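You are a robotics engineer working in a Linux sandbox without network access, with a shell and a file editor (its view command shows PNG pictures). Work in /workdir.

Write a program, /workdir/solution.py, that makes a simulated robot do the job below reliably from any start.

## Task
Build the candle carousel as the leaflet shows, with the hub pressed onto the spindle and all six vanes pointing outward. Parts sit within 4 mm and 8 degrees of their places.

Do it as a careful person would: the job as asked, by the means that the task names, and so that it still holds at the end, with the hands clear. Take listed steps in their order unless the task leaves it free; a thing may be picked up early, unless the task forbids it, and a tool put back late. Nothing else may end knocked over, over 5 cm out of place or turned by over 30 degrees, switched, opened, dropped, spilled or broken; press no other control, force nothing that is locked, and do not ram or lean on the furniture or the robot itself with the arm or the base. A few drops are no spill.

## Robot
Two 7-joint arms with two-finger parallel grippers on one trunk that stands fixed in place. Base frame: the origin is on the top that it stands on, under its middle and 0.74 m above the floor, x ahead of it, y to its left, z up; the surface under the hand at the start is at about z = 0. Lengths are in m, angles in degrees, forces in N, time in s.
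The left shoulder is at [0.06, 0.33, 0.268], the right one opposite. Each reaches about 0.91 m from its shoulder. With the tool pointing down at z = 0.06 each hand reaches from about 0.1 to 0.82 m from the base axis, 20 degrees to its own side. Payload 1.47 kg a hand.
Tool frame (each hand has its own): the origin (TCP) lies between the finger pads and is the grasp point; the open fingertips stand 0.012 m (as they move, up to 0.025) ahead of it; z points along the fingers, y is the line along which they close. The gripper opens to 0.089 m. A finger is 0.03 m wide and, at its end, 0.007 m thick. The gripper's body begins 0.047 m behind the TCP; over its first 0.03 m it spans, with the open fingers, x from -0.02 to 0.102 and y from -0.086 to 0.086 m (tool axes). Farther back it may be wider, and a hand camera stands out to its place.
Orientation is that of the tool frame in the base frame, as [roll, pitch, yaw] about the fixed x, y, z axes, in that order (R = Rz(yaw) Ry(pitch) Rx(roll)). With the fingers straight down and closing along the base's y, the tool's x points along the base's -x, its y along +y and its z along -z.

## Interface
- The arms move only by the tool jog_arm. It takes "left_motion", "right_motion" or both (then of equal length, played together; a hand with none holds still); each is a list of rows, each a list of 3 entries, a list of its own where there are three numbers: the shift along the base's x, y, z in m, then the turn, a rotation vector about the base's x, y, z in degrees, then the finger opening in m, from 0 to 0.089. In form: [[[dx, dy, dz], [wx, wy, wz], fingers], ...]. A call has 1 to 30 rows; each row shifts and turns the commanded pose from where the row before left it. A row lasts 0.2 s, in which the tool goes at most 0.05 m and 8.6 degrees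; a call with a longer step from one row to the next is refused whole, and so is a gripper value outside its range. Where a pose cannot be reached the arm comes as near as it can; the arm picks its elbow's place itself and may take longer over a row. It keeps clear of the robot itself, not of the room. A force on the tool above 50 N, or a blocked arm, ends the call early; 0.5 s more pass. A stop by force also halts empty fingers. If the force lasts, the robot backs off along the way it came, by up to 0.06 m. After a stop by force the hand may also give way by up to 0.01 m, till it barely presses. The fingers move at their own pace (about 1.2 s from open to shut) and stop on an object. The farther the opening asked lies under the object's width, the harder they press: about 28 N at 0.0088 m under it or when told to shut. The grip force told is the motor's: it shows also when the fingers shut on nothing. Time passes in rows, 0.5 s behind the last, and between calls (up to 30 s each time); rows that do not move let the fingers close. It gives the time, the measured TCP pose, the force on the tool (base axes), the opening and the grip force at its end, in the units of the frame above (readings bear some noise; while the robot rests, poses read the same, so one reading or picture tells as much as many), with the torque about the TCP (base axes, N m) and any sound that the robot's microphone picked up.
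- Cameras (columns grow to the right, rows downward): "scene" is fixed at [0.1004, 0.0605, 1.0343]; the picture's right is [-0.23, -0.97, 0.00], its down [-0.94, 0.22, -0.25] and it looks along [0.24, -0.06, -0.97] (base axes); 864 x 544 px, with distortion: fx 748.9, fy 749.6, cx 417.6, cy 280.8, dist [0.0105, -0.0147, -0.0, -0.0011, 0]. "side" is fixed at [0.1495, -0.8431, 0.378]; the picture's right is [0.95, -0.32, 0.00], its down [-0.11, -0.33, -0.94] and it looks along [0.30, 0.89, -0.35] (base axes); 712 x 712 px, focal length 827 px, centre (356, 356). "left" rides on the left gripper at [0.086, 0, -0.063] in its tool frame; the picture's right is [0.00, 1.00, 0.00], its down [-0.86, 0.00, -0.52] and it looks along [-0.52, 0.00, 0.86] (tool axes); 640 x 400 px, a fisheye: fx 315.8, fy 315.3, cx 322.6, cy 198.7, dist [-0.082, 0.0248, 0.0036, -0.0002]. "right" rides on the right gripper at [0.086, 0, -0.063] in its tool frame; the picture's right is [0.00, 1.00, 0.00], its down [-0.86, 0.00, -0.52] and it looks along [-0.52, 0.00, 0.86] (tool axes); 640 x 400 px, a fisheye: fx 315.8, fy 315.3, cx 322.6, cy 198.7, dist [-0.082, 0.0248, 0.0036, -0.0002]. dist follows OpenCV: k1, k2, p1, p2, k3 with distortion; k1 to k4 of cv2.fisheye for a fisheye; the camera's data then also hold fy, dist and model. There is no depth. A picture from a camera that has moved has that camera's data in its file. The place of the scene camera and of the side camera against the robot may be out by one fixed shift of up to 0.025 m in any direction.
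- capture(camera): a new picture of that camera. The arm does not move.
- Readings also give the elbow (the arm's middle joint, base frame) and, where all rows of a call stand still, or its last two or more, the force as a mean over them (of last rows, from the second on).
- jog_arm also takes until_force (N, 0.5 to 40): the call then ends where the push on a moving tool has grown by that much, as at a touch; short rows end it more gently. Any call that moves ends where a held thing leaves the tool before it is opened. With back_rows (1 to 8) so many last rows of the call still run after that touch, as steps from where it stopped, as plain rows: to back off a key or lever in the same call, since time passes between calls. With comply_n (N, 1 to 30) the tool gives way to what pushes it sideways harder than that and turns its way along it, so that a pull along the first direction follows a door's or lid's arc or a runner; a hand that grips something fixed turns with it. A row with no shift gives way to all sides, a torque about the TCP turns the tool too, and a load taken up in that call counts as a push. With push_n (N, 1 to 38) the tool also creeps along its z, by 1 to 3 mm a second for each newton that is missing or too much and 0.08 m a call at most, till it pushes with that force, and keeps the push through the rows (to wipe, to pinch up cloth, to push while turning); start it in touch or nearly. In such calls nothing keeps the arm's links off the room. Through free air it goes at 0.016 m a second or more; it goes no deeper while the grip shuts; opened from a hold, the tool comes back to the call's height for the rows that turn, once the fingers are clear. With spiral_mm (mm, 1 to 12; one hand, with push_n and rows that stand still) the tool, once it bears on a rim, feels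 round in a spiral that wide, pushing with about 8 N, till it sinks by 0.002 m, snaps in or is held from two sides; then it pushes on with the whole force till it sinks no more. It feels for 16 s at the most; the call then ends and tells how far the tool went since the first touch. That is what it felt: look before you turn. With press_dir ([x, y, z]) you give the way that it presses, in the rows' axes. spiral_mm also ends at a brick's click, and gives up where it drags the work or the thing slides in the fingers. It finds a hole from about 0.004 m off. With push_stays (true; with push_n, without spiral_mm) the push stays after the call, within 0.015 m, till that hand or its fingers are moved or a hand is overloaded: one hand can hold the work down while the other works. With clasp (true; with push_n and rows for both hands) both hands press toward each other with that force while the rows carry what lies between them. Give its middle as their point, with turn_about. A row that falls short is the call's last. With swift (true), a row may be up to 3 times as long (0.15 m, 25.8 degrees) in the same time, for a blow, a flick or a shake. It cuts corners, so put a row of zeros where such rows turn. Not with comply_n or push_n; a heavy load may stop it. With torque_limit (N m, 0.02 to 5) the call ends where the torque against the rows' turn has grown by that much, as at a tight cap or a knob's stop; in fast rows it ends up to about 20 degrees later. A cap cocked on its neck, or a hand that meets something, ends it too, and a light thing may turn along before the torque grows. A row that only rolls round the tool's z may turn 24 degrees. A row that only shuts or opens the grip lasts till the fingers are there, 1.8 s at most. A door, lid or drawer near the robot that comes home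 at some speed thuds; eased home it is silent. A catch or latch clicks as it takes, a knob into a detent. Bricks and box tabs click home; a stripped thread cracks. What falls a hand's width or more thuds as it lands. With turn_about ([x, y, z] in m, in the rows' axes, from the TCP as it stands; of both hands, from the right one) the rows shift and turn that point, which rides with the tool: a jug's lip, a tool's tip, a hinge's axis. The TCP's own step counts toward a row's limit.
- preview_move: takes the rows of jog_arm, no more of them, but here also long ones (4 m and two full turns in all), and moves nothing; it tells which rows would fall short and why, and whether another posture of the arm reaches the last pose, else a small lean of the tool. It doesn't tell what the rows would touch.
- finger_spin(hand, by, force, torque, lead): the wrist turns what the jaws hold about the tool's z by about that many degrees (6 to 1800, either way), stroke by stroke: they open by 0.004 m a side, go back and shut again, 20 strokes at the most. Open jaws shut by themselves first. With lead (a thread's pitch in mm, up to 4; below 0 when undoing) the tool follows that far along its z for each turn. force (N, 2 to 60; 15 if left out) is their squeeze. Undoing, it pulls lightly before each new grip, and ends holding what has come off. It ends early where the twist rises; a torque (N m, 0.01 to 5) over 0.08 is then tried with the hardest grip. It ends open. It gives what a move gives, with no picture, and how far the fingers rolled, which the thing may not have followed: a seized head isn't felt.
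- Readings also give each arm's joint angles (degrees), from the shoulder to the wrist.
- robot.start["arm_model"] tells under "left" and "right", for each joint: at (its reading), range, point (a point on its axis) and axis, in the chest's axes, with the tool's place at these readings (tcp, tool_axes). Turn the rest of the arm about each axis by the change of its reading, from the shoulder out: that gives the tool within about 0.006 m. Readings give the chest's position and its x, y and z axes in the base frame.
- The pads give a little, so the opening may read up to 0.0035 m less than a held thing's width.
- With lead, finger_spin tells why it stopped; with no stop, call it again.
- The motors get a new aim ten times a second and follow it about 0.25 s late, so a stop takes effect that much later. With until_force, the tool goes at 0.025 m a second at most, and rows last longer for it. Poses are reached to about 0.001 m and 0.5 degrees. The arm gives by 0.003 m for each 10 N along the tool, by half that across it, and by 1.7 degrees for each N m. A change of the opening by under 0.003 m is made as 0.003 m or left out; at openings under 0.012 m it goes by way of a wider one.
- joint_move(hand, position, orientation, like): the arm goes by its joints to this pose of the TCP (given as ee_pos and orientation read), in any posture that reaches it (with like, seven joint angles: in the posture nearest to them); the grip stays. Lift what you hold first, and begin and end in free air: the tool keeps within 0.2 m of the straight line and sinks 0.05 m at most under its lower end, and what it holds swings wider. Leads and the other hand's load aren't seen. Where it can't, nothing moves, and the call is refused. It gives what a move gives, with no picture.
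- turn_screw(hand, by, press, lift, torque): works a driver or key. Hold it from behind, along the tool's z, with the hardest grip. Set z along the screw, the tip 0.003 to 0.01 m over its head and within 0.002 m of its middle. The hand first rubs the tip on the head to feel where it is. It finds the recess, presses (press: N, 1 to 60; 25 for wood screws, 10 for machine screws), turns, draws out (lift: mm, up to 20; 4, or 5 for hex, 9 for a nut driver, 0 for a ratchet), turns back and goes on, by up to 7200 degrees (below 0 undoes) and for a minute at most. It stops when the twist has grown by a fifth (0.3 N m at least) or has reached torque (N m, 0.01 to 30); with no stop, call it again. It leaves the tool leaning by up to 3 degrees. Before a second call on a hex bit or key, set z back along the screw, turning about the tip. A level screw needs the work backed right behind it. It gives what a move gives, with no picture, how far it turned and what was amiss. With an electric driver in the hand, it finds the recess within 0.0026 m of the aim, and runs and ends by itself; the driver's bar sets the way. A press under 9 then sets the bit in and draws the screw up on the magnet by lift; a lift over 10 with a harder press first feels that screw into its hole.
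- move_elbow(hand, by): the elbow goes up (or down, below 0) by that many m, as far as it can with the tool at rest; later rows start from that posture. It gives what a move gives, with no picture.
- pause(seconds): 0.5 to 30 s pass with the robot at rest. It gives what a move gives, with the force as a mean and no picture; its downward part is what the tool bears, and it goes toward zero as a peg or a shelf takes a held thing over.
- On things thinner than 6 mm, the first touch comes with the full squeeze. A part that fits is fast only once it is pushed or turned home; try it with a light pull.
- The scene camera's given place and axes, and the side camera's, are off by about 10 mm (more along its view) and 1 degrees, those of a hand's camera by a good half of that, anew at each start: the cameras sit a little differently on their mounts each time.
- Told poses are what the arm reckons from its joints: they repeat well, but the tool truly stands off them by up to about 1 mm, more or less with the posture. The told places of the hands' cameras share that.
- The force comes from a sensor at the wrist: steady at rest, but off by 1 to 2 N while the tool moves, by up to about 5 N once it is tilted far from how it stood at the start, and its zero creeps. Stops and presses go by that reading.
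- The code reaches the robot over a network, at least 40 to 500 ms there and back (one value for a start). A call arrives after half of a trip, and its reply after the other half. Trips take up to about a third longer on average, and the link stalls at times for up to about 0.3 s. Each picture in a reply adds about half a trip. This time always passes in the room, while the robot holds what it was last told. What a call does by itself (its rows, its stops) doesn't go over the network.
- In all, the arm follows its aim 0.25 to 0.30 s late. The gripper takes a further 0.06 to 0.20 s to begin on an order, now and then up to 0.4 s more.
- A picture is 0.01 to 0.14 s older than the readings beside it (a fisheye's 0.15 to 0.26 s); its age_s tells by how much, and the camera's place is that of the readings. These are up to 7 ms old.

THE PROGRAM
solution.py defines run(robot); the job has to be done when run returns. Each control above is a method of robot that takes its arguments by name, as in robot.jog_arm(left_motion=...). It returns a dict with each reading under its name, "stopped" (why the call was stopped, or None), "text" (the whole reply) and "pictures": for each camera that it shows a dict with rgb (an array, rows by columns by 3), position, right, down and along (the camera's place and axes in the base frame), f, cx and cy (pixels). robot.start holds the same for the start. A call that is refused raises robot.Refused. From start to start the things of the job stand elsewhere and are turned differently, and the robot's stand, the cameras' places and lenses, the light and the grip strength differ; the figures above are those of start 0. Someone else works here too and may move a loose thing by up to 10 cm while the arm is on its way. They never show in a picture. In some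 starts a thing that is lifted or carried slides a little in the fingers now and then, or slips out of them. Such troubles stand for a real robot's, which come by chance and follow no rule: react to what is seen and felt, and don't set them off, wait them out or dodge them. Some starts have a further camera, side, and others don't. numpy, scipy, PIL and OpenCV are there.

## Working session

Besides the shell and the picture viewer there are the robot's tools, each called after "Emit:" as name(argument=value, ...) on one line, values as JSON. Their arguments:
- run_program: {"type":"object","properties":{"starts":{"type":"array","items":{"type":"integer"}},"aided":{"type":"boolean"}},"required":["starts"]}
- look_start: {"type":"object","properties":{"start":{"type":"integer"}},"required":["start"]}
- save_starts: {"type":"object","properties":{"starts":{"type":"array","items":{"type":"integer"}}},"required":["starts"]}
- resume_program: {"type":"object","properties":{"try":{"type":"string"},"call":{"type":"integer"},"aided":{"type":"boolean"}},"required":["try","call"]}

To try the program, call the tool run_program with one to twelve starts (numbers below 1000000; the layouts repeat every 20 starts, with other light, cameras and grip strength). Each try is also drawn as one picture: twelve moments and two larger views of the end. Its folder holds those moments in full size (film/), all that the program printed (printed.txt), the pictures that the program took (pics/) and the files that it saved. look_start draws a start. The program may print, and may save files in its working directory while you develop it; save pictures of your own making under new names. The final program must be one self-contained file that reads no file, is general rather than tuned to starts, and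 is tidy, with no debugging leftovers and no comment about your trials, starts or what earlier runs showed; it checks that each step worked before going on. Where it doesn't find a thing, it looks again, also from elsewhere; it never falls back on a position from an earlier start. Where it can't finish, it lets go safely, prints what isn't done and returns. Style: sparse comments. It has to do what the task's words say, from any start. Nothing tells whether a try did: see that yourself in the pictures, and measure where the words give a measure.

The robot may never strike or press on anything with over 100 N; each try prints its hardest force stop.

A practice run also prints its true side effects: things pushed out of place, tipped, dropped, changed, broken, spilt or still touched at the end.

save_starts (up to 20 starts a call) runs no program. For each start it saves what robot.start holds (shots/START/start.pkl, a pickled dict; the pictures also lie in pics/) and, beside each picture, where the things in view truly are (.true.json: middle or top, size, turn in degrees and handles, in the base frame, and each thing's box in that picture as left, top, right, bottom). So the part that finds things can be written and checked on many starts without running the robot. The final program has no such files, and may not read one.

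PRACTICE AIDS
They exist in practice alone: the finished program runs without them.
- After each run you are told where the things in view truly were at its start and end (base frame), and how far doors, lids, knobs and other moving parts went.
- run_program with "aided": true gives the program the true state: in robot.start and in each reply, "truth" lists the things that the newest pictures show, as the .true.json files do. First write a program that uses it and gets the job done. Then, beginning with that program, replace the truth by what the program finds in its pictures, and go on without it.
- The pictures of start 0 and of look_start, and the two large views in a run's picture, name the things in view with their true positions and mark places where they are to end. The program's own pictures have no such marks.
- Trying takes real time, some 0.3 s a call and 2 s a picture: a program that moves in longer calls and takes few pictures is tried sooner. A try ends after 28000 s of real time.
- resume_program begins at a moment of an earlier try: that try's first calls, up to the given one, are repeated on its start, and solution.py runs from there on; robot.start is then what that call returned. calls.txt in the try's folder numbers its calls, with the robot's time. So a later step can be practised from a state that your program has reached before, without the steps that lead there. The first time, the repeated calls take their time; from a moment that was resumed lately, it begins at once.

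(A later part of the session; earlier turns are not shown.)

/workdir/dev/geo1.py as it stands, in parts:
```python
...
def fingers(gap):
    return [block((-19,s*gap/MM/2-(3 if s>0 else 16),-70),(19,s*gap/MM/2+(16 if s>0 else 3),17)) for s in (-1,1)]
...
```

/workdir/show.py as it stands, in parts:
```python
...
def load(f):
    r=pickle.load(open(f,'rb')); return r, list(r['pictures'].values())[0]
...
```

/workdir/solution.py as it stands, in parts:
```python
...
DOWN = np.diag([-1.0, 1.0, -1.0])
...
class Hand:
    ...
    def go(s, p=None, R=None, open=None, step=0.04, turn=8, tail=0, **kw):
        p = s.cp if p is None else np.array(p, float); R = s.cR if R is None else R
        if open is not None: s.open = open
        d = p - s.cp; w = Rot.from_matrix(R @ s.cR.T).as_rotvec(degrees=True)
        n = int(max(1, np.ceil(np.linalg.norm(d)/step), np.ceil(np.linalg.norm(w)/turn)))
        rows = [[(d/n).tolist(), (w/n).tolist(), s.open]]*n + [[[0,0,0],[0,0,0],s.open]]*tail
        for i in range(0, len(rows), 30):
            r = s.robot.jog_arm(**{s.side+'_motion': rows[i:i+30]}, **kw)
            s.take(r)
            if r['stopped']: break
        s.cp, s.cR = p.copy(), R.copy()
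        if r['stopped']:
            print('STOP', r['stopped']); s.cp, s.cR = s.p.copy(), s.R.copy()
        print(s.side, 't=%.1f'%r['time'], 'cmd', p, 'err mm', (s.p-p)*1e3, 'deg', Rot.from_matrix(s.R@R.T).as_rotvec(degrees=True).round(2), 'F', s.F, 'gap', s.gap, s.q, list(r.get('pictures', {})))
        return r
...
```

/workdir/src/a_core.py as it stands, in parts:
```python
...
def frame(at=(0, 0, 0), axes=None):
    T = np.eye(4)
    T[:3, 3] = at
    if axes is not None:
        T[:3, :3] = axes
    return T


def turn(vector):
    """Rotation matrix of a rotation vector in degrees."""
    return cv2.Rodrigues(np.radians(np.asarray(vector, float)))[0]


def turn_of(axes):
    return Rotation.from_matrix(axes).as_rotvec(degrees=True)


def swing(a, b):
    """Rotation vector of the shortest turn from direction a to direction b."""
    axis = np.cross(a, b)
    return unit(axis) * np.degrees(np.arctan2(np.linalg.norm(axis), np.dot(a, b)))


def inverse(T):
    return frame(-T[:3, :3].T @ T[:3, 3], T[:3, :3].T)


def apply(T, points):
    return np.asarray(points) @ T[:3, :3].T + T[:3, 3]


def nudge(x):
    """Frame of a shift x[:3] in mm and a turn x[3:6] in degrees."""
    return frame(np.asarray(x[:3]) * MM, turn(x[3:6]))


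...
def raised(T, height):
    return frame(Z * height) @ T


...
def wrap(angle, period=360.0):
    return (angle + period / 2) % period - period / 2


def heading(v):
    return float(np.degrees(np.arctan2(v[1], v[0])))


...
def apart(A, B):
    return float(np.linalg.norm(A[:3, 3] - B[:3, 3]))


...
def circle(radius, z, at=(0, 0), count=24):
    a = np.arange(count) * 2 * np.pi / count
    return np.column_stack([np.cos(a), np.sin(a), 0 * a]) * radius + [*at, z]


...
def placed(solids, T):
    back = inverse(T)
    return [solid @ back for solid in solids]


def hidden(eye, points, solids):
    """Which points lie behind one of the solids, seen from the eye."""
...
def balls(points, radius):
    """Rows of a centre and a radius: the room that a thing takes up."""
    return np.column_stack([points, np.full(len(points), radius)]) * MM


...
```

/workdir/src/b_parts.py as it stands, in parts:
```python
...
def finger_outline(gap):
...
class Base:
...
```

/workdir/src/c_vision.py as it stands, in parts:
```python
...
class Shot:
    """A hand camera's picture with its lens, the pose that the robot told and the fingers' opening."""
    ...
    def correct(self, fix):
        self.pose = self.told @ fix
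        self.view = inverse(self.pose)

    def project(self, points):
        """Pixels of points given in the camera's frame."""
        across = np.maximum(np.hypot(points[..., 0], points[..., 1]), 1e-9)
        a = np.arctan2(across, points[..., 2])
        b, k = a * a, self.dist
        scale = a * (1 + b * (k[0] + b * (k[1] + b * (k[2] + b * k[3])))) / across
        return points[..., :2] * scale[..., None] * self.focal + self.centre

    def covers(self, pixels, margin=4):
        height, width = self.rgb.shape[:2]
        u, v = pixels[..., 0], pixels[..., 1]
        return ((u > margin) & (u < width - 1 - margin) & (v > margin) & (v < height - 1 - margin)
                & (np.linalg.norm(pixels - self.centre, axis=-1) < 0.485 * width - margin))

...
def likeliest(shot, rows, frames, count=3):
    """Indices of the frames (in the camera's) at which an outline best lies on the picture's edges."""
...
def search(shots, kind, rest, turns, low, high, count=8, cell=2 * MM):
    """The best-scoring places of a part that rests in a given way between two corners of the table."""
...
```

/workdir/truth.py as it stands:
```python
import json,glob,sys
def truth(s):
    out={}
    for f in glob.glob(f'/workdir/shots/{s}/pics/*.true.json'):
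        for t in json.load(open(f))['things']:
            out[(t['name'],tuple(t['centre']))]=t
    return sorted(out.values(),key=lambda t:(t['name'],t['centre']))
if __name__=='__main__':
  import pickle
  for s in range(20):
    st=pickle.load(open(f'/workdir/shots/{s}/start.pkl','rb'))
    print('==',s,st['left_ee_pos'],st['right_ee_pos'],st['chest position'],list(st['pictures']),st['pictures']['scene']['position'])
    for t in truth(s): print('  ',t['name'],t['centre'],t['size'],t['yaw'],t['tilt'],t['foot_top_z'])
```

View /workdir/start0/pics/000_scene.png

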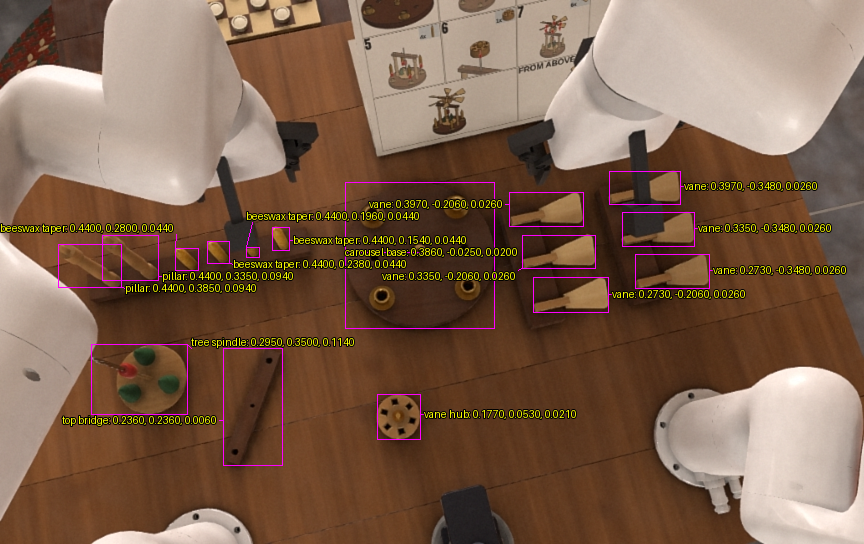

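View /workdir/start0/pics/000_side.png

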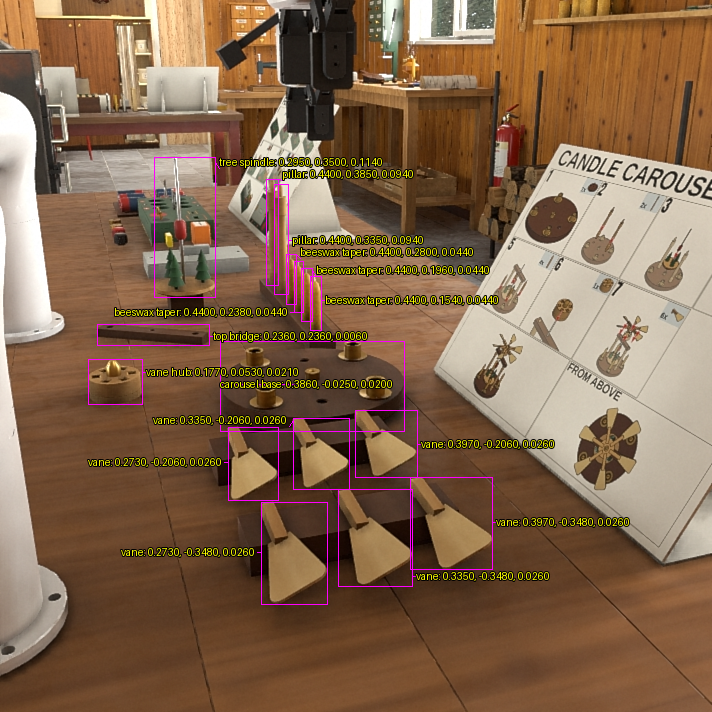

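```bash
cd /workdir && ls v runs/* | head -150; python3 truth.py | grep -E "==|bridge|hub|base" | cut -c1-150
```

```text
runs/002_start0:
calls.txt
film
film.png
pics
printed.txt
solution.py

runs/003_start0:
base1.pkl
base2.pkl
base3.pkl
bridge1.pkl
calls.txt
film
film.png
hub1.pkl
hub2.pkl
leaf1.pkl
leaf2.pkl
leaf3.pkl
pics
pillar1.pkl
printed.txt
side.pkl
solution.py
spindle1.pkl
spindle2.pkl
spindle3.pkl
taper1.pkl
taper2.pkl
vane1.pkl
vane2.pkl
vane3.pkl
vane4.pkl
vane5.pkl

runs/004_start0:
calls.txt
film
film.png
left_b0.pkl
left_b1.pkl
left_b10.pkl
left_b11.pkl
left_b2.pkl
left_b3.pkl
left_b4.pkl
left_b5.pkl
left_b6.pkl
left_b7.pkl
left_b8.pkl
left_b9.pkl
left_g0.pkl
left_g14.pkl
left_g30.pkl
left_g60.pkl
left_g89.pkl
pics
printed.txt
right_b0.pkl
right_b1.pkl
right_b10.pkl
right_b11.pkl
right_b2.pkl
right_b3.pkl
right_b4.pkl
right_b5.pkl
right_b6.pkl
right_b7.pkl
right_b8.pkl
right_b9.pkl
right_g0.pkl
right_g14.pkl
right_g30.pkl
right_g60.pkl
right_g89.pkl
solution.py

runs/005_start0:
calls.txt
film
film.png
hub_0.pkl
hub_1.pkl
hub_grip.pkl
hub_held.pkl
hub_own0.pkl
hub_own1.pkl
hub_pre.pkl
pics
pillar_0.pkl
pillar_1.pkl
pillar_grip.pkl
pillar_held.pkl
pillar_own0.pkl
pillar_own1.pkl
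pillar_pre.pkl
printed.txt
solution.py
spindle_0.pkl
spindle_1.pkl
spindle_grip.pkl
spindle_held.pkl
spindle_own0.pkl
spindle_own1.pkl
spindle_pre.pkl
taper_0.pkl
taper_grip.pkl
taper_held.pkl
taper_own0.pkl
taper_pre.pkl
vane_0.pkl
vane_1.pkl
vane_2.pkl
vane_grip.pkl
vane_held.pkl
vane_pre.pkl

v:
a.png
b.png
leaf.png
left.png
right.png
s.png
scene0.png
scene1.png
scene2.png
scene3.png
== 0 [0.436, 0.1546, 0.278] [0.3508, -0.1739, 0.3501] [-0.0, 0.0001, 0.2679] ['scene', 'right', 'left', 'side'] [0.1004 0.0605 1.0343]
   carousel base [0.386, -0.025, 0.02] [0.204, 0.204, 0.04] -96.0 0 [0.0, 0.04]
   top bridge [0.236, 0.236, 0.006] [0.152, 0.022, 0.012] -31.0 0 [0.0, 0.012]
   vane hub [0.177, 0.053, 0.021] [0.056, 0.056, 0.041] -120.0 0 [0.0, 0.041]
== 1 [0.4142, 0.2065, 0.2648] [0.4234, -0.1867, 0.2831] [-0.0, -0.0, 0.2679] ['scene', 'right', 'left', 'side'] [ 0.1303 -0.1005  1.0672]
   carousel base [0.326, -0.022, 0.02] [0.204, 0.204, 0.04] -88.0 0 [0.0, 0.04]
   top bridge [0.282, 0.244, 0.006] [0.152, 0.022, 0.012] -13.0 0 [0.0, 0.012]
   vane hub [0.249, 0.136, 0.021] [0.056, 0.056, 0.041] -106.0 0 [0.0, 0.041]
== 2 [0.4402, 0.1423, 0.2931] [0.4127, -0.211, 0.2553] [0.0, 0.0002, 0.268] ['scene', 'right', 'left', 'side'] [-0.0248 -0.0344  1.0392]
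   carousel base [0.377, -0.01, 0.02] [0.204, 0.204, 0.04] -96.0 0 [0.0, 0.04]
   top bridge [0.273, 0.232, 0.006] [0.152, 0.022, 0.012] 9.0 0 [0.0, 0.012]
   vane hub [0.204, 0.145, 0.021] [0.056, 0.056, 0.041] -101.0 0 [0.0, 0.041]
== 3 [0.4241, 0.1851, 0.2788] [0.4346, -0.1582, 0.2869] [0.0002, 0.0, 0.268] ['scene', 'right', 'left', 'side'] [-0.0012  0.0183  1.0263]
   carousel base [0.319, -0.007, 0.02] [0.204, 0.204, 0.04] -87.0 0 [0.0, 0.04]
   top bridge [0.189, 0.216, 0.006] [0.152, 0.022, 0.012] 26.0 0 [0.0, 0.012]
   vane hub [0.156, 0.032, 0.021] [0.056, 0.056, 0.041] -74.0 0 [0.0, 0.041]
== 4 [0.4536, 0.1998, 0.3059] [0.4091, -0.2171, 0.2894] [0.0001, -0.0, 0.2678] ['scene', 'right', 'left', 'side'] [ 0.2281 -0.1737  1.0919]
   carousel base [0.38, -0.021, 0.02] [0.204, 0.204, 0.04] -99.0 0 [0.0, 0.04]
   top bridge [0.296, 0.223, 0.006] [0.152, 0.022, 0.012] -2.0 0 [0.0, 0.012]
   vane hub [0.17, 0.127, 0.021] [0.056, 0.056, 0.041] -59.0 0 [0.0, 0.041]
== 5 [0.4141, 0.2069, 0.2848] [0.362, -0.147, 0.3094] [0.0001, 0.0002, 0.2681] ['scene', 'right', 'left', 'side'] [ 0.046 -0.049  1.015]
   carousel base [0.334, 0.005, 0.02] [0.204, 0.204, 0.04] -90.0 0 [0.0, 0.04]
   top bridge [0.318, 0.227, 0.006] [0.152, 0.022, 0.012] -9.0 0 [0.0, 0.012]
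   vane hub [0.274, 0.161, 0.021] [0.056, 0.056, 0.041] -90.0 0 [0.0, 0.041]
== 6 [0.4342, 0.1604, 0.2715] [0.435, -0.1586, 0.2965] [0.0, -0.0001, 0.2679] ['scene', 'right', 'left', 'side'] [-0.0501  0.0842  1.0313]
   carousel base [0.317, -0.017, 0.02] [0.204, 0.204, 0.04] -99.0 0 [0.0, 0.04]
   top bridge [0.235, 0.201, 0.006] [0.152, 0.022, 0.012] -31.0 0 [0.0, 0.012]
   vane hub [0.131, 0.059, 0.021] [0.056, 0.056, 0.041] -91.0 0 [0.0, 0.041]
== 7 [0.4288, 0.1724, 0.2993] [0.4165, -0.2019, 0.3131] [-0.0001, 0.0002, 0.2679] ['scene', 'right', 'left', 'side'] [ 0.0247 -0.004   1.0697]
   carousel base [0.375, -0.009, 0.02] [0.204, 0.204, 0.04] -97.0 0 [0.0, 0.04]
   top bridge [0.321, 0.258, 0.006] [0.152, 0.022, 0.012] 1.0 0 [0.0, 0.012]
   vane hub [0.168, 0.132, 0.021] [0.056, 0.056, 0.041] -97.0 0 [0.0, 0.041]
== 8 [0.3686, 0.1319, 0.3484] [0.4366, -0.1536, 0.263] [0.0, -0.0, 0.2677] ['scene', 'right', 'left', 'side'] [ 0.0325 -0.0708  0.996 ]
   carousel base [0.351, -0.008, 0.02] [0.204, 0.204, 0.04] -82.0 0 [0.0, 0.04]
   top bridge [0.324, 0.256, 0.006] [0.152, 0.022, 0.012] 17.0 0 [0.0, 0.012]
   vane hub [0.258, 0.153, 0.021] [0.056, 0.056, 0.041] -86.0 0 [0.0, 0.041]
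== 9 [0.374, 0.1171, 0.3357] [0.4277, -0.1772, 0.2931] [-0.0, -0.0001, 0.2679] ['scene', 'right', 'left', 'side'] [-1.0000e-03 -1.0190e-01  1.0032e+00
   carousel base [0.308, -0.015, 0.02] [0.204, 0.204, 0.04] -95.0 0 [0.0, 0.04]
   top bridge [0.313, 0.229, 0.006] [0.152, 0.022, 0.012] -11.0 0 [0.0, 0.012]
   vane hub [0.215, 0.143, 0.021] [0.056, 0.056, 0.041] -87.0 0 [0.0, 0.041]
== 10 [0.4237, 0.186, 0.2429] [0.3603, -0.1532, 0.3508] [-0.0001, -0.0, 0.268] ['scene', 'right', 'left', 'side'] [-0.0948  0.0633  1.0162]
   carousel base [0.308, -0.025, 0.02] [0.204, 0.204, 0.04] -94.0 0 [0.0, 0.04]
   top bridge [0.255, 0.249, 0.006] [0.152, 0.022, 0.012] -2.0 0 [0.0, 0.012]
   vane hub [0.18, 0.148, 0.021] [0.056, 0.056, 0.041] -69.0 0 [0.0, 0.041]
== 11 [0.4375, 0.1517, 0.2751] [0.3993, -0.234, 0.314] [0.0001, -0.0, 0.2679] ['scene', 'right', 'left', 'side'] [-0.0398 -0.0455  1.0501]
   carousel base [0.298, -0.017, 0.02] [0.204, 0.204, 0.04] -89.0 0 [0.0, 0.04]
   top bridge [0.282, 0.245, 0.006] [0.152, 0.022, 0.012] 2.0 0 [0.0, 0.012]
   vane hub [0.14, 0.038, 0.021] [0.056, 0.056, 0.041] -95.0 0 [0.0, 0.041]
== 12 [0.4139, 0.2065, 0.2981] [0.4274, -0.1784, 0.2933] [-0.0, 0.0001, 0.268] ['scene', 'right', 'left', 'side'] [0.0325 0.139  0.9786]
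   carousel base [0.304, -0.016, 0.02] [0.204, 0.204, 0.04] -78.0 0 [0.0, 0.04]
   top bridge [0.304, 0.257, 0.006] [0.152, 0.022, 0.012] -14.0 0 [0.0, 0.012]
   vane hub [0.263, 0.15, 0.021] [0.056, 0.056, 0.041] -91.0 0 [0.0, 0.041]
== 13 [0.4298, 0.172, 0.2482] [0.4279, -0.1774, 0.2656] [-0.0001, -0.0001, 0.268] ['scene', 'right', 'left', 'side'] [ 0.1806 -0.0106  1.0169]
   carousel base [0.347, -0.023, 0.02] [0.204, 0.204, 0.04] -88.0 0 [0.0, 0.04]
   top bridge [0.309, 0.16, 0.006] [0.152, 0.022, 0.012] 2.0 0 [0.0, 0.012]
   vane hub [0.178, 0.074, 0.021] [0.056, 0.056, 0.041] -65.0 0 [0.0, 0.041]
== 14 [0.4162, 0.2023, 0.2765] [0.3578, -0.1602, 0.3175] [0.0, 0.0001, 0.2681] ['scene', 'right', 'left', 'side'] [-0.106   0.0209  1.0238]
   carousel base [0.336, -0.018, 0.02] [0.204, 0.204, 0.04] -89.0 0 [0.0, 0.04]
   top bridge [0.312, 0.181, 0.006] [0.152, 0.022, 0.012] 26.0 0 [0.0, 0.012]
   vane hub [0.189, 0.133, 0.021] [0.056, 0.056, 0.041] -95.0 0 [0.0, 0.041]
== 15 [0.4283, 0.1764, 0.2586] [0.3677, -0.1341, 0.3147] [0.0001, 0.0002, 0.268] ['scene', 'right', 'left', 'side'] [ 0.1282 -0.0806  1.0749]
   carousel base [0.36, -0.018, 0.02] [0.204, 0.204, 0.04] -95.0 0 [0.0, 0.04]
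   top bridge [0.234, 0.223, 0.006] [0.152, 0.022, 0.012] -18.0 0 [0.0, 0.012]
   vane hub [0.189, 0.105, 0.021] [0.056, 0.056, 0.041] -125.0 0 [0.0, 0.041]
== 16 [0.4147, 0.2057, 0.274] [0.4224, -0.1897, 0.2861] [0.0, -0.0001, 0.2679] ['scene', 'right', 'left', 'side'] [ 0.1264 -0.0736  1.0929]
   carousel base [0.329, -0.017, 0.02] [0.204, 0.204, 0.04] -87.0 0 [0.0, 0.04]
   top bridge [0.285, 0.253, 0.006] [0.152, 0.022, 0.012] 4.0 0 [0.0, 0.012]
   vane hub [0.194, 0.154, 0.021] [0.056, 0.056, 0.041] -81.0 0 [0.0, 0.041]
== 17 [0.4602, 0.2082, 0.2774] [0.3558, -0.1624, 0.3269] [0.0001, 0.0001, 0.268] ['scene', 'right', 'left', 'side'] [0.1038 0.1047 1.0509]
   carousel base [0.345, -0.003, 0.02] [0.204, 0.204, 0.04] -91.0 0 [0.0, 0.04]
   top bridge [0.211, 0.233, 0.006] [0.152, 0.022, 0.012] 4.0 0 [0.0, 0.012]
   vane hub [0.334, 0.152, 0.021] [0.056, 0.056, 0.041] -79.0 0 [0.0, 0.041]
== 18 [0.436, 0.1546, 0.2422] [0.4259, -0.1819, 0.2604] [0.0001, -0.0, 0.268] ['scene', 'right', 'left', 'side'] [ 0.0643 -0.0523  1.0611]
   carousel base [0.314, -0.018, 0.02] [0.204, 0.204, 0.04] -78.0 0 [0.0, 0.04]
   top bridge [0.247, 0.245, 0.006] [0.152, 0.022, 0.012] 6.0 0 [0.0, 0.012]
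   vane hub [0.252, 0.154, 0.021] [0.056, 0.056, 0.041] -91.0 0 [0.0, 0.041]
== 19 [0.3731, 0.1188, 0.3195] [0.3582, -0.157, 0.3242] [0.0001, -0.0001, 0.2681] ['scene', 'right', 'left', 'side'] [-0.0209 -0.0283  1.0245]
   carousel base [0.372, -0.017, 0.02] [0.204, 0.204, 0.04] -94.0 0 [0.0, 0.04]
   top bridge [0.29, 0.209, 0.006] [0.152, 0.022, 0.012] -21.0 0 [0.0, 0.012]
   vane hub [0.188, 0.109, 0.021] [0.056, 0.056, 0.041] -114.0 0 [0.0, 0.041]
```

```bash
cd /workdir && cat > src/d_arm.py <<'EOF'


# ---------------------------------------------------------------- the arms

class Trouble(Exception):
    """A move or a step did not go as planned."""


def split(T):
    """A tool's turn as its lean from straight down (a rotation vector) and its yaw."""
    tilt = swing(-Z, T[:3, 2])
    return tilt, heading(turn(-tilt) @ -T[:3, 0])


def tool_at(position, yaw, tilt=(0, 0, 0)):
    return frame(position, turn(tilt) @ turn(Z * yaw) @ DOWN)


def viewpoint(target, distance, yaw, slope):
    """The tool pose whose camera looks at a target along a heading, sloping so far from straight down."""
    axes = turn(Z * yaw) @ turn(Y * (22 - slope)) @ DOWN
    return frame(target - distance * turn(Z * yaw) @ turn(Y * -slope) @ -Z - axes @ MOUNT[:3, 3], axes)


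class Arm:
    def __init__(self, robot, side):
        self.robot, self.side, self.sign = robot, side, 1 if side == 'left' else -1
        self.shoulder = np.array([0.06, 0.33 * self.sign, 0.268])
        self.home = tool_at([0.3, 0.52 * self.sign, 0.36], 130 * self.sign)
        self.fix, self.slack = frame(), frame()
        self.load, self.grip = None, None
        self.read(robot.start)
        self.opening = min(self.gap, 89)

    def read(self, reply):
        axes = Rotation.from_euler('xyz', reply[self.side + '_orientation'], degrees=True).as_matrix()
        self.reading = frame(reply[self.side + '_ee_pos'], axes)
        self.gap = reply[self.side + '_finger_gap'] / MM
        self.force = np.array(reply[self.side + '_wrist_force'])

    @property
    def pose(self):
        return self.reading @ self.slack

    def look(self):
        shot = Shot(self.robot.capture(camera=self.side)['pictures'][self.side], self.gap)
        shot.correct(self.fix)
        self.slack = inverse(self.reading) @ shot.tool
        return shot

    def wrist(self, T):
        return apply(T, Z * -0.247) - self.shoulder

    def twist(self, T):
        """About how far the last joint is wound, from 0 to 360 degrees."""
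        return self.sign * (split(T)[1] - heading(self.wrist(T))) % 360

    def strain(self, T):
        """Zero for an easy pose, one at the edge of the arm's reach."""
        reach = np.linalg.norm(self.wrist(T))
        return max(0, (0.30 - reach) / 0.07, (reach - 0.58) / 0.08, (abs(self.twist(T) - 180) - 120) / 35)

    def between(self, A, B, step=0.03):
        """Poses from A to B, with the hand turning the way that its last joint allows."""
        (tilt_a, yaw_a), (tilt_b, yaw_b) = split(A), split(B)
        yaw = wrap(yaw_b - yaw_a)
        if abs(yaw) > 25:
            yaw = self.sign * (self.twist(B) - self.twist(A)) + wrap(heading(self.wrist(B)) - heading(self.wrist(A)))
        count = int(np.ceil(max(apart(A, B) / step, np.hypot(yaw, np.linalg.norm(tilt_b - tilt_a)) / 7.5, 1)))
        return [tool_at(A[:3, 3] + s * (B[:3, 3] - A[:3, 3]), yaw_a + s * yaw, tilt_a + s * (tilt_b - tilt_a))
                for s in np.arange(1, count + 1) / count]

    def rows(self, poses):
        return [[(B[:3, 3] - A[:3, 3]).tolist(), turn_of(B[:3, :3] @ A[:3, :3].T).tolist(), float(self.opening * MM)]
                for A, B in zip([self.pose] + poses, poses)]

    def play(self, poses, **options):
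        """Goes through the poses and tells why it stopped early, if it did."""
        rows = self.rows(poses)
        for first in range(0, len(rows), 30):
            reply = self.robot.jog_arm(**{self.side + '_motion': rows[first:first + 30]}, **options)
            self.read(reply)
            if reply['stopped']:
                return reply['stopped']
        return None

    def follow(self, poses):
        stop = self.play(poses + poses[-1:] * 2)
        if stop:
            raise Trouble(stop)

    def go(self, goal, step=0.03):
        self.follow(self.between(self.pose, goal, step))

    def feel(self, goal, force, step=2 * MM):
        """Goes slowly toward the goal; true if it met that force on the way."""
        return bool(self.play(self.between(self.pose, goal, step), until_force=force))

    def open(self, opening):
        self.opening = opening
        self.play([self.pose])
EOF
cat > dev/shim.py <<'EOF'


# ================= development only =================
import os, pickle, time, traceback
np.set_printoptions(precision=2, suppress=True, linewidth=220)
_S = dict(n=0, pic=0, fit=0, t=0.0, log=[], truth={})


def _p(T):
    return f'{T[:3, 3] / MM} yaw {heading(T[:3, 0]):.1f} lean {swing(Z, T[:3, 2] * np.sign(T[2, 2]))[:2]}'


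class Logged:
    def __init__(self, robot):
        self.robot, self.start, self.Refused = robot, robot.start, robot.Refused
        _S['log'].append(('start', {}, self.strip(robot.start)))

    def strip(self, r):
        for t in r.get('truth') or []:
            _S['truth'].setdefault(t['name'], {})
        if r.get('truth'):
            _S['last_truth'] = r['truth']
        r = dict(r)
        r['pictures'] = {k: dict(v, rgb=cv2.imencode('.png', v['rgb'], [cv2.IMWRITE_PNG_COMPRESSION, 1])[1]) for k, v in (r.get('pictures') or {}).items()}
        return r

    def __getattr__(self, name):
        def call(**kw):
            r = getattr(self.robot, name)(**kw)
            _S['n'] += 1
            _S['log'].append((name, kw, self.strip(r)))
            side = 'left' if 'left_motion' in kw or kw.get('hand') == 'left' else 'right'
            if name == 'capture':
                _S['pic'] += 1
                print(f"  #{_S['n']} capture {kw['camera']}")
            elif name == 'preview_move':
                print(f"  #{_S['n']} preview {r['text'][:150]}")
            else:
                rows = kw.get(side + '_motion', [])
                opts = {k: v for k, v in kw.items() if 'motion' not in k}
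                extra = [l for l in r['text'].split('\n') if not l.startswith(('left_', 'right_', 'time', 'chest'))]
                print(f"  #{_S['n']} t{r['time']:.0f} {name[:3]} {side[0]} {len(rows)}r {opts or ''} p{np.array(r[side + '_ee_pos']) / MM} o{np.array(r[side + '_orientation'])}"
                      f" F{np.array(r[side + '_wrist_force'])} gap {r[side + '_finger_gap'] / MM:.1f} q{np.round(r[side + '_joint angles']).astype(int)} {' '.join(extra)[:400]}")
            return r
        return call


def overlay(fit, tag):
    ims = []
    for (shot, place, shape, solids), (pts, found, normal, trust) in zip(fit.views, fit.marks):
        if not len(pts):
            continue
        at = shot.project(apply(place(fit.x), pts))
        lo = np.clip(at.min(0) - 25, 0, None).astype(int); hi = np.minimum(at.max(0) + 25, [640, 400]).astype(int)
        k = min(6.0, 640 / max(hi[0] - lo[0], 1), 560 / max(hi[1] - lo[1], 1))
        im = cv2.resize(np.clip(shot.rgb[lo[1]:hi[1], lo[0]:hi[0]] * 1.25, 0, 255).astype(np.uint8), None, fx=k, fy=k, interpolation=cv2.INTER_CUBIC)
        miss = np.sum((at - found) * normal, axis=1)
        for a, m, t in zip(at, miss, trust):
            c = (0, 255, 0) if abs(m) < 1 and t > 0.3 else (255, 0, 0) if t > 0.3 else (60, 120, 255)
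            cv2.circle(im, tuple(np.round(((a - lo + 0.5) * k - 0.5) * 16).astype(int)), 22, c, -1, cv2.LINE_AA, 4)
        ims.append(im)
    if ims:
        h = max(i.shape[0] for i in ims)
        im = np.hstack([np.pad(i, ((0, h - i.shape[0]), (0, 4), (0, 0))) for i in ims[-4:]])
        os.makedirs('fits', exist_ok=True)
        cv2.imwrite(f"fits/{_S['n']:03d}_{tag}.jpg", im[..., ::-1], [cv2.IMWRITE_JPEG_QUALITY, 88])


def dbg(tag, fit=None, *more):
    if isinstance(fit, Fit):
        print(f'    {tag}: score {fit.score:.2f} n {fit.count} x {fit.x} err {fit.error}', _p(fit.pose) if hasattr(fit, 'pose') else '', *more)
        overlay(fit, tag.replace(' ', '_'))
    else:
        print('    ' + tag, *[_p(m) if isinstance(m, np.ndarray) and m.shape == (4, 4) else m for m in ((fit,) + more if fit is not None else more)])


def checkpoint(job):
    state = {k: v for k, v in job.__dict__.items() if k not in ('robot', 'arms')}
    arms = [{k: v for k, v in a.__dict__.items() if k != 'robot'} for a in job.arms]
    things = [(t.kind.__name__, {k: v for k, v in t.__dict__.items() if k != 'kind'}) for t in job.things]
    pickle.dump((things, arms), open(f"state_{_S['n']}.pkl", 'wb'))
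    print(f"CHECKPOINT {_S['n']}")


def restore(job, path):
    things, arms = pickle.load(open(path, 'rb'))
    for name, d in things:
        t = Thing(globals()[name], d['pose']); t.__dict__.update(d); job.things.append(t)
    for a, d in zip(job.arms, arms):
        a.__dict__.update(d)


_run = run


def run(robot):
    t0 = time.time(); c0 = time.process_time()
    try:
        _run(Logged(robot))
    except Exception:
        print(traceback.format_exc())
    finally:
        if not REPLAY:
            pickle.dump(_S['log'], open('log.pkl', 'wb'))
        print(f"calls {_S['n']} pics {_S['pic']} wall {time.time() - t0:.0f} cpu {time.process_time() - c0:.0f}")
EOF
cat > build.py <<'EOF'
"""python3 build.py [final] [NAME=value ...]: joins src/ into solution.py; lines ending in #dev are for development only."""
import glob, re, sys
def source(final=False, **flags):
    text = ''.join(open(f).read() for f in sorted(glob.glob('/workdir/src/*.py')))
    if final:
        return ''.join(l for l in text.splitlines(True) if not l.rstrip().endswith('#dev'))
    flags = dict(dict(RESUME=None, STOP=None, REPLAY=False), **flags)
    return text + open('/workdir/dev/shim.py').read() + ''.join(f'{k} = {v!r}\n' for k, v in flags.items())
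if __name__ == '__main__':
    flags = dict(a.split('=') for a in sys.argv[1:] if '=' in a)
    text = source('final' in sys.argv, **flags)
    compile(text, 'solution.py', 'exec')
    open('/workdir/solution.py', 'w').write(text)
    print(len(text.splitlines()), 'lines')
EOF
cat > dev/cover.py <<'EOF'
import sys; sys.path.insert(0,'/workdir')
import pickle
exec(''.join(open(f'/workdir/src/{n}.py').read() for n in ('a_core','b_parts','c_vision','d_arm')))
np.set_printoptions(precision=2,suppress=True,linewidth=200)
st=pickle.load(open('shots/0/start.pkl','rb'))
class R: start=st
def fake(T):
    C=T@MOUNT; p=dict(st['pictures']['left'],position=C[:3,3],right=C[:3,0],down=C[:3,1],along=C[:3,2]); return Shot(p,89)
views=[((0.33,0.25,0),0.42,30,22),((0.33,0.30,0),0.43,100,25),((0.28,0.2,0),0.41,190,22),((0.3,0.0,0),0.40,270,15)]
S=[]
for side in ('left','right'):
    a=Arm(R,side)
    for t,d,y,s in views:
        T=viewpoint(np.array(t)*[1,a.sign,1],d,y*a.sign,s); print(side,T[:3,3],round(a.twist(T)),round(a.strain(T),2)); S.append(fake(T))
xs=np.arange(0.1,0.53,0.04); ys=np.arange(-0.48,0.49,0.04)
for z in (0.01,0.17):
    P=np.array([[x,y,z] for x in xs for y in ys])
    n=sum((s.covers(s.project(apply(s.view,P)))&~hidden(s.pose[:3,3],P,s.fingers)&(np.linalg.norm(P-s.pose[:3,3],axis=1)<0.52)).astype(int) for s in S)
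    print(n.reshape(len(xs),-1))
EOF
python3 dev/cover.py; cat runs/005_start0/calls.txt | head -8
```

```text
left [0.27 0.21 0.33] 59 0.03
left [0.35 0.21 0.33] 125 0
left [0.35 0.21 0.32] 212 0
left [0.3  0.03 0.31] 324 0.7
right [ 0.27 -0.21  0.33] 59 0.03
right [ 0.35 -0.21  0.33] 125 0
right [ 0.35 -0.21  0.32] 212 0
right [ 0.3  -0.03  0.31] 324 0.7
[[1 1 1 3 3 3 2 3 4 4 4 3 2 3 4 4 4 3 2 3 3 3 1 1 1]
 [1 2 2 3 3 3 3 5 4 4 4 4 2 4 4 4 4 5 3 3 3 3 2 2 1]
 [2 2 3 3 3 3 3 4 5 4 4 3 4 3 4 4 5 4 3 3 3 3 3 2 2]
 [2 3 3 3 3 3 4 4 5 5 5 5 4 5 5 5 5 4 4 3 3 3 3 3 2]
 [2 3 3 3 3 3 4 4 5 5 7 6 6 6 7 5 5 4 4 3 3 3 3 3 2]
 [2 3 3 3 3 3 4 4 6 6 6 6 6 6 6 6 6 4 4 3 3 3 3 3 2]
 [2 3 3 3 3 3 4 4 5 7 6 6 6 6 6 7 5 4 4 3 3 3 3 3 2]
 [1 3 3 3 3 3 4 4 5 7 6 6 6 6 6 7 5 4 4 3 3 3 3 3 1]
 [1 3 3 3 3 3 3 4 5 6 6 6 6 6 6 6 5 4 3 3 3 3 3 3 1]
 [1 1 2 2 2 2 3 5 5 6 5 6 6 6 5 6 5 5 3 2 2 2 2 1 1]
 [0 1 1 1 2 2 2 3 4 5 5 5 6 5 5 5 4 3 2 2 2 1 1 1 0]]
[[2 2 1 1 2 3 2 2 3 3 4 3 2 3 4 3 3 2 2 3 2 1 1 2 2]
 [3 2 2 1 2 4 3 2 3 3 4 3 2 3 4 3 3 2 3 4 2 1 2 2 3]
 [3 3 3 3 2 4 4 4 6 3 3 2 2 2 3 3 6 4 4 4 2 3 3 3 3]
 [3 3 3 3 3 4 4 4 5 6 6 3 2 3 6 6 5 4 4 4 3 3 3 3 3]
 [3 3 3 3 3 4 4 5 5 6 5 6 6 6 5 6 5 5 4 4 3 3 3 3 3]
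 [3 3 3 3 3 4 4 5 5 6 5 6 6 6 5 6 5 5 4 4 3 3 3 3 3]
 [2 2 3 3 3 4 4 5 5 6 5 6 6 6 5 6 5 5 4 4 3 3 3 2 2]
 [2 2 3 3 3 4 4 4 5 6 6 6 6 6 6 6 5 4 4 4 3 3 3 2 2]
 [1 3 3 3 3 4 4 4 5 5 5 6 6 6 5 5 5 4 4 4 3 3 3 3 1]
 [1 1 1 2 2 3 2 2 3 4 5 6 6 6 5 4 3 2 2 3 2 2 1 1 1]
 [1 1 2 2 2 2 2 2 2 4 5 5 6 5 5 4 2 2 2 2 2 2 2 1 1]]
1 2.6 s jog_arm
2 5.9 s jog_arm
3 7.9 s jog_arm
4 8.3 s capture
5 10.3 s jog_arm
6 12.0 s jog_arm
7 12.4 s capture
8 14.5 s jog_arm
```

```bash
cd /workdir && cat > src/e_world.py <<'EOF'


# ---------------------------------------------------------------- what is on the table

TABLE = (0.09, -0.46), (0.53, 0.46)
ROBOT = np.vstack([balls([[x, 0, z] for z in range(0, 700, 40) for x in (0, 15)], 58),
                   balls([[60, y, z] for z in range(0, 330, 50) for y in (-330, 330)], 75)])


class Thing:
    def __init__(self, kind, pose):
        self.kind, self.pose, self.seated = kind, pose, False

    def room(self, pose=None):
        T = self.pose if pose is None else pose
        return np.column_stack([apply(T, self.kind.room[:, :3]), self.kind.room[:, 3]])


def gap_between(a, b):
    """The least distance between two sets of balls."""
    return float((np.linalg.norm(a[:, None, :3] - b[None, :, :3], axis=2) - a[:, 3:] - b[:, 3]).min())


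def clearance(tool, boxes, obstacles):
    """The least distance of the hand's boxes from a set of balls."""
    points = apply(inverse(tool), obstacles[:, :3])
    outside = np.maximum(boxes[:, None, 0] - points, points - boxes[:, None, 1]).clip(0)
    return float((np.linalg.norm(outside, axis=2) - obstacles[:, 3]).min())


def lowest(tool, boxes):
    """The height of the lowest corner of the hand's boxes."""
    return float((boxes * tool[2, :3]).min(axis=1).sum(axis=1).min() + tool[2, 3])


def shifted(T, x):
    """T shifted (mm) and turned about its own origin (degrees), both in the base's axes."""
    return frame(T[:3, 3] + np.asarray(x[:3]) * MM, turn(x[3:6]) @ T[:3, :3])


def match(kind, pose, shots, spread, others=(), reaches=(6, 4, 2.5, 2)):
    """Fits a standing part near a pose; the others' solids may hide it."""
    back = inverse(pose)
    fit = Fit([(shot, lambda x, shot=shot: shot.view @ shifted(pose, x), kind.outline,
                kind.solids + placed(shot.fingers + list(others), back)) for shot in shots], spread, reaches=reaches)
    fit.pose = shifted(pose, fit.x)
    return fit


def finger_view(shot):
    rows = finger_outline(shot.gap)
    return shot, lambda x: inverse(MOUNT @ nudge(x)) @ frame(np.array(x[-3:]) * MM), lambda eye: rows, []


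def fix_by_fingers(shot):
    """How the camera sits on its mount, roughly, from where it sees the fingers."""
    across, along = np.arange(-13.5, 13.6, 1.5), np.arange(-32, 33, 4)
    shifts = np.array([[x, y, z, 0, 0, 0, 0, 0, 0] for z in along for x in across for y in across])
    best = likeliest(shot, finger_outline(shot.gap), [frame(-x[:3] * MM) @ inverse(MOUNT) for x in shifts], 4)
    fits = [Fit([finger_view(shot)], [10, 10, 20, 0.3, 0.3, 0.3, 0, 0, 0], shifts[i], (4, 3, 2, 2)) for i in best]
    return max(fits, key=lambda fit: fit.count)


def fix_by_base(shots, base, rough):
    """How the camera sits on its mount, from the fingers and the carousel's base seen from several sides."""
    views = [(shot, lambda x, shot=shot: inverse(shot.told @ nudge(x)) @ shifted(base, x[6:12]), Base.outline,
              Base.solids + placed(shot.fingers, inverse(base))) for shot in shots]
    spread = [10, 10, 20, 0.7, 0.7, 0.7, 5, 5, 0.2, 0.05, 0.05, 3, 0.2, 0.05, 0.2]
    return Fit(views + [finger_view(shot) for shot in shots], spread, np.r_[rough[:6], np.zeros(9)], (8, 6, 4, 2.5, 2, 2))
EOF
cat > src/f_job.py <<'EOF'


# ---------------------------------------------------------------- the job

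class Job:
    def __init__(self, robot):
        self.robot = robot
        self.arms = [Arm(robot, 'left'), Arm(robot, 'right')]
        self.things = []

    def overview(self, arm):
        shots = []
        for x, y, distance, yaw, slope in ((0.3, 0.0, 0.41, 260, 15), (0.28, 0.2, 0.42, 190, 22), (0.33, 0.3, 0.43, 100, 25), (0.35, 0.25, 0.42, 35, 22)):
            arm.go(viewpoint(np.array([x, y * arm.sign, 0]), distance, yaw * arm.sign, slope), 0.045)
            shots.append(arm.look())
        return shots

    def calibrate(self, arm):
        shots = self.overview(arm)
        rough = max((fix_by_fingers(shot) for shot in shots[:2]), key=lambda fit: fit.count)
        dbg('fingers', rough)  #dev
        arm.fix = nudge(rough.x)
        for shot in shots:
            shot.correct(arm.fix)
        score, base = search(shots, Base, Base.rests[0], Base.turns, *TABLE, count=1, cell=3 * MM)[0]
        close = []
        for yaw, slope, opening in ((20, 30, 89), (130, 12, 45), (240, 30, 24)):
            arm.opening = opening
            arm.go(viewpoint(base[:3, 3] + Z * 0.02, 0.22, yaw * arm.sign, slope), 0.045)
            close.append(arm.look())
        base = match(Base, base, close[:1], Base.spread, reaches=(10, 6, 4, 2)).pose
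        fit = fix_by_base(close + shots[:1], base, rough.x)
        dbg('calibration', fit, score)  #dev
        arm.fix = nudge(fit.x)
        for shot in shots + close:
            shot.correct(arm.fix)
        arm.opening = 89
        arm.go(raised(arm.pose, arm.home[2, 3] - arm.pose[2, 3]), 0.045)
        arm.go(arm.home, 0.045)
        return shots + close


def run(robot):
    job = Job(robot)
    for arm in job.arms:
        arm.go(raised(arm.pose, 0.36 - arm.pose[2, 3]))
    job.arms[0].go(job.arms[0].home, 0.045)
    job.calibrate(job.arms[1])
    job.calibrate(job.arms[0])
EOF
python3 build.py
```

```text
884 lines
```

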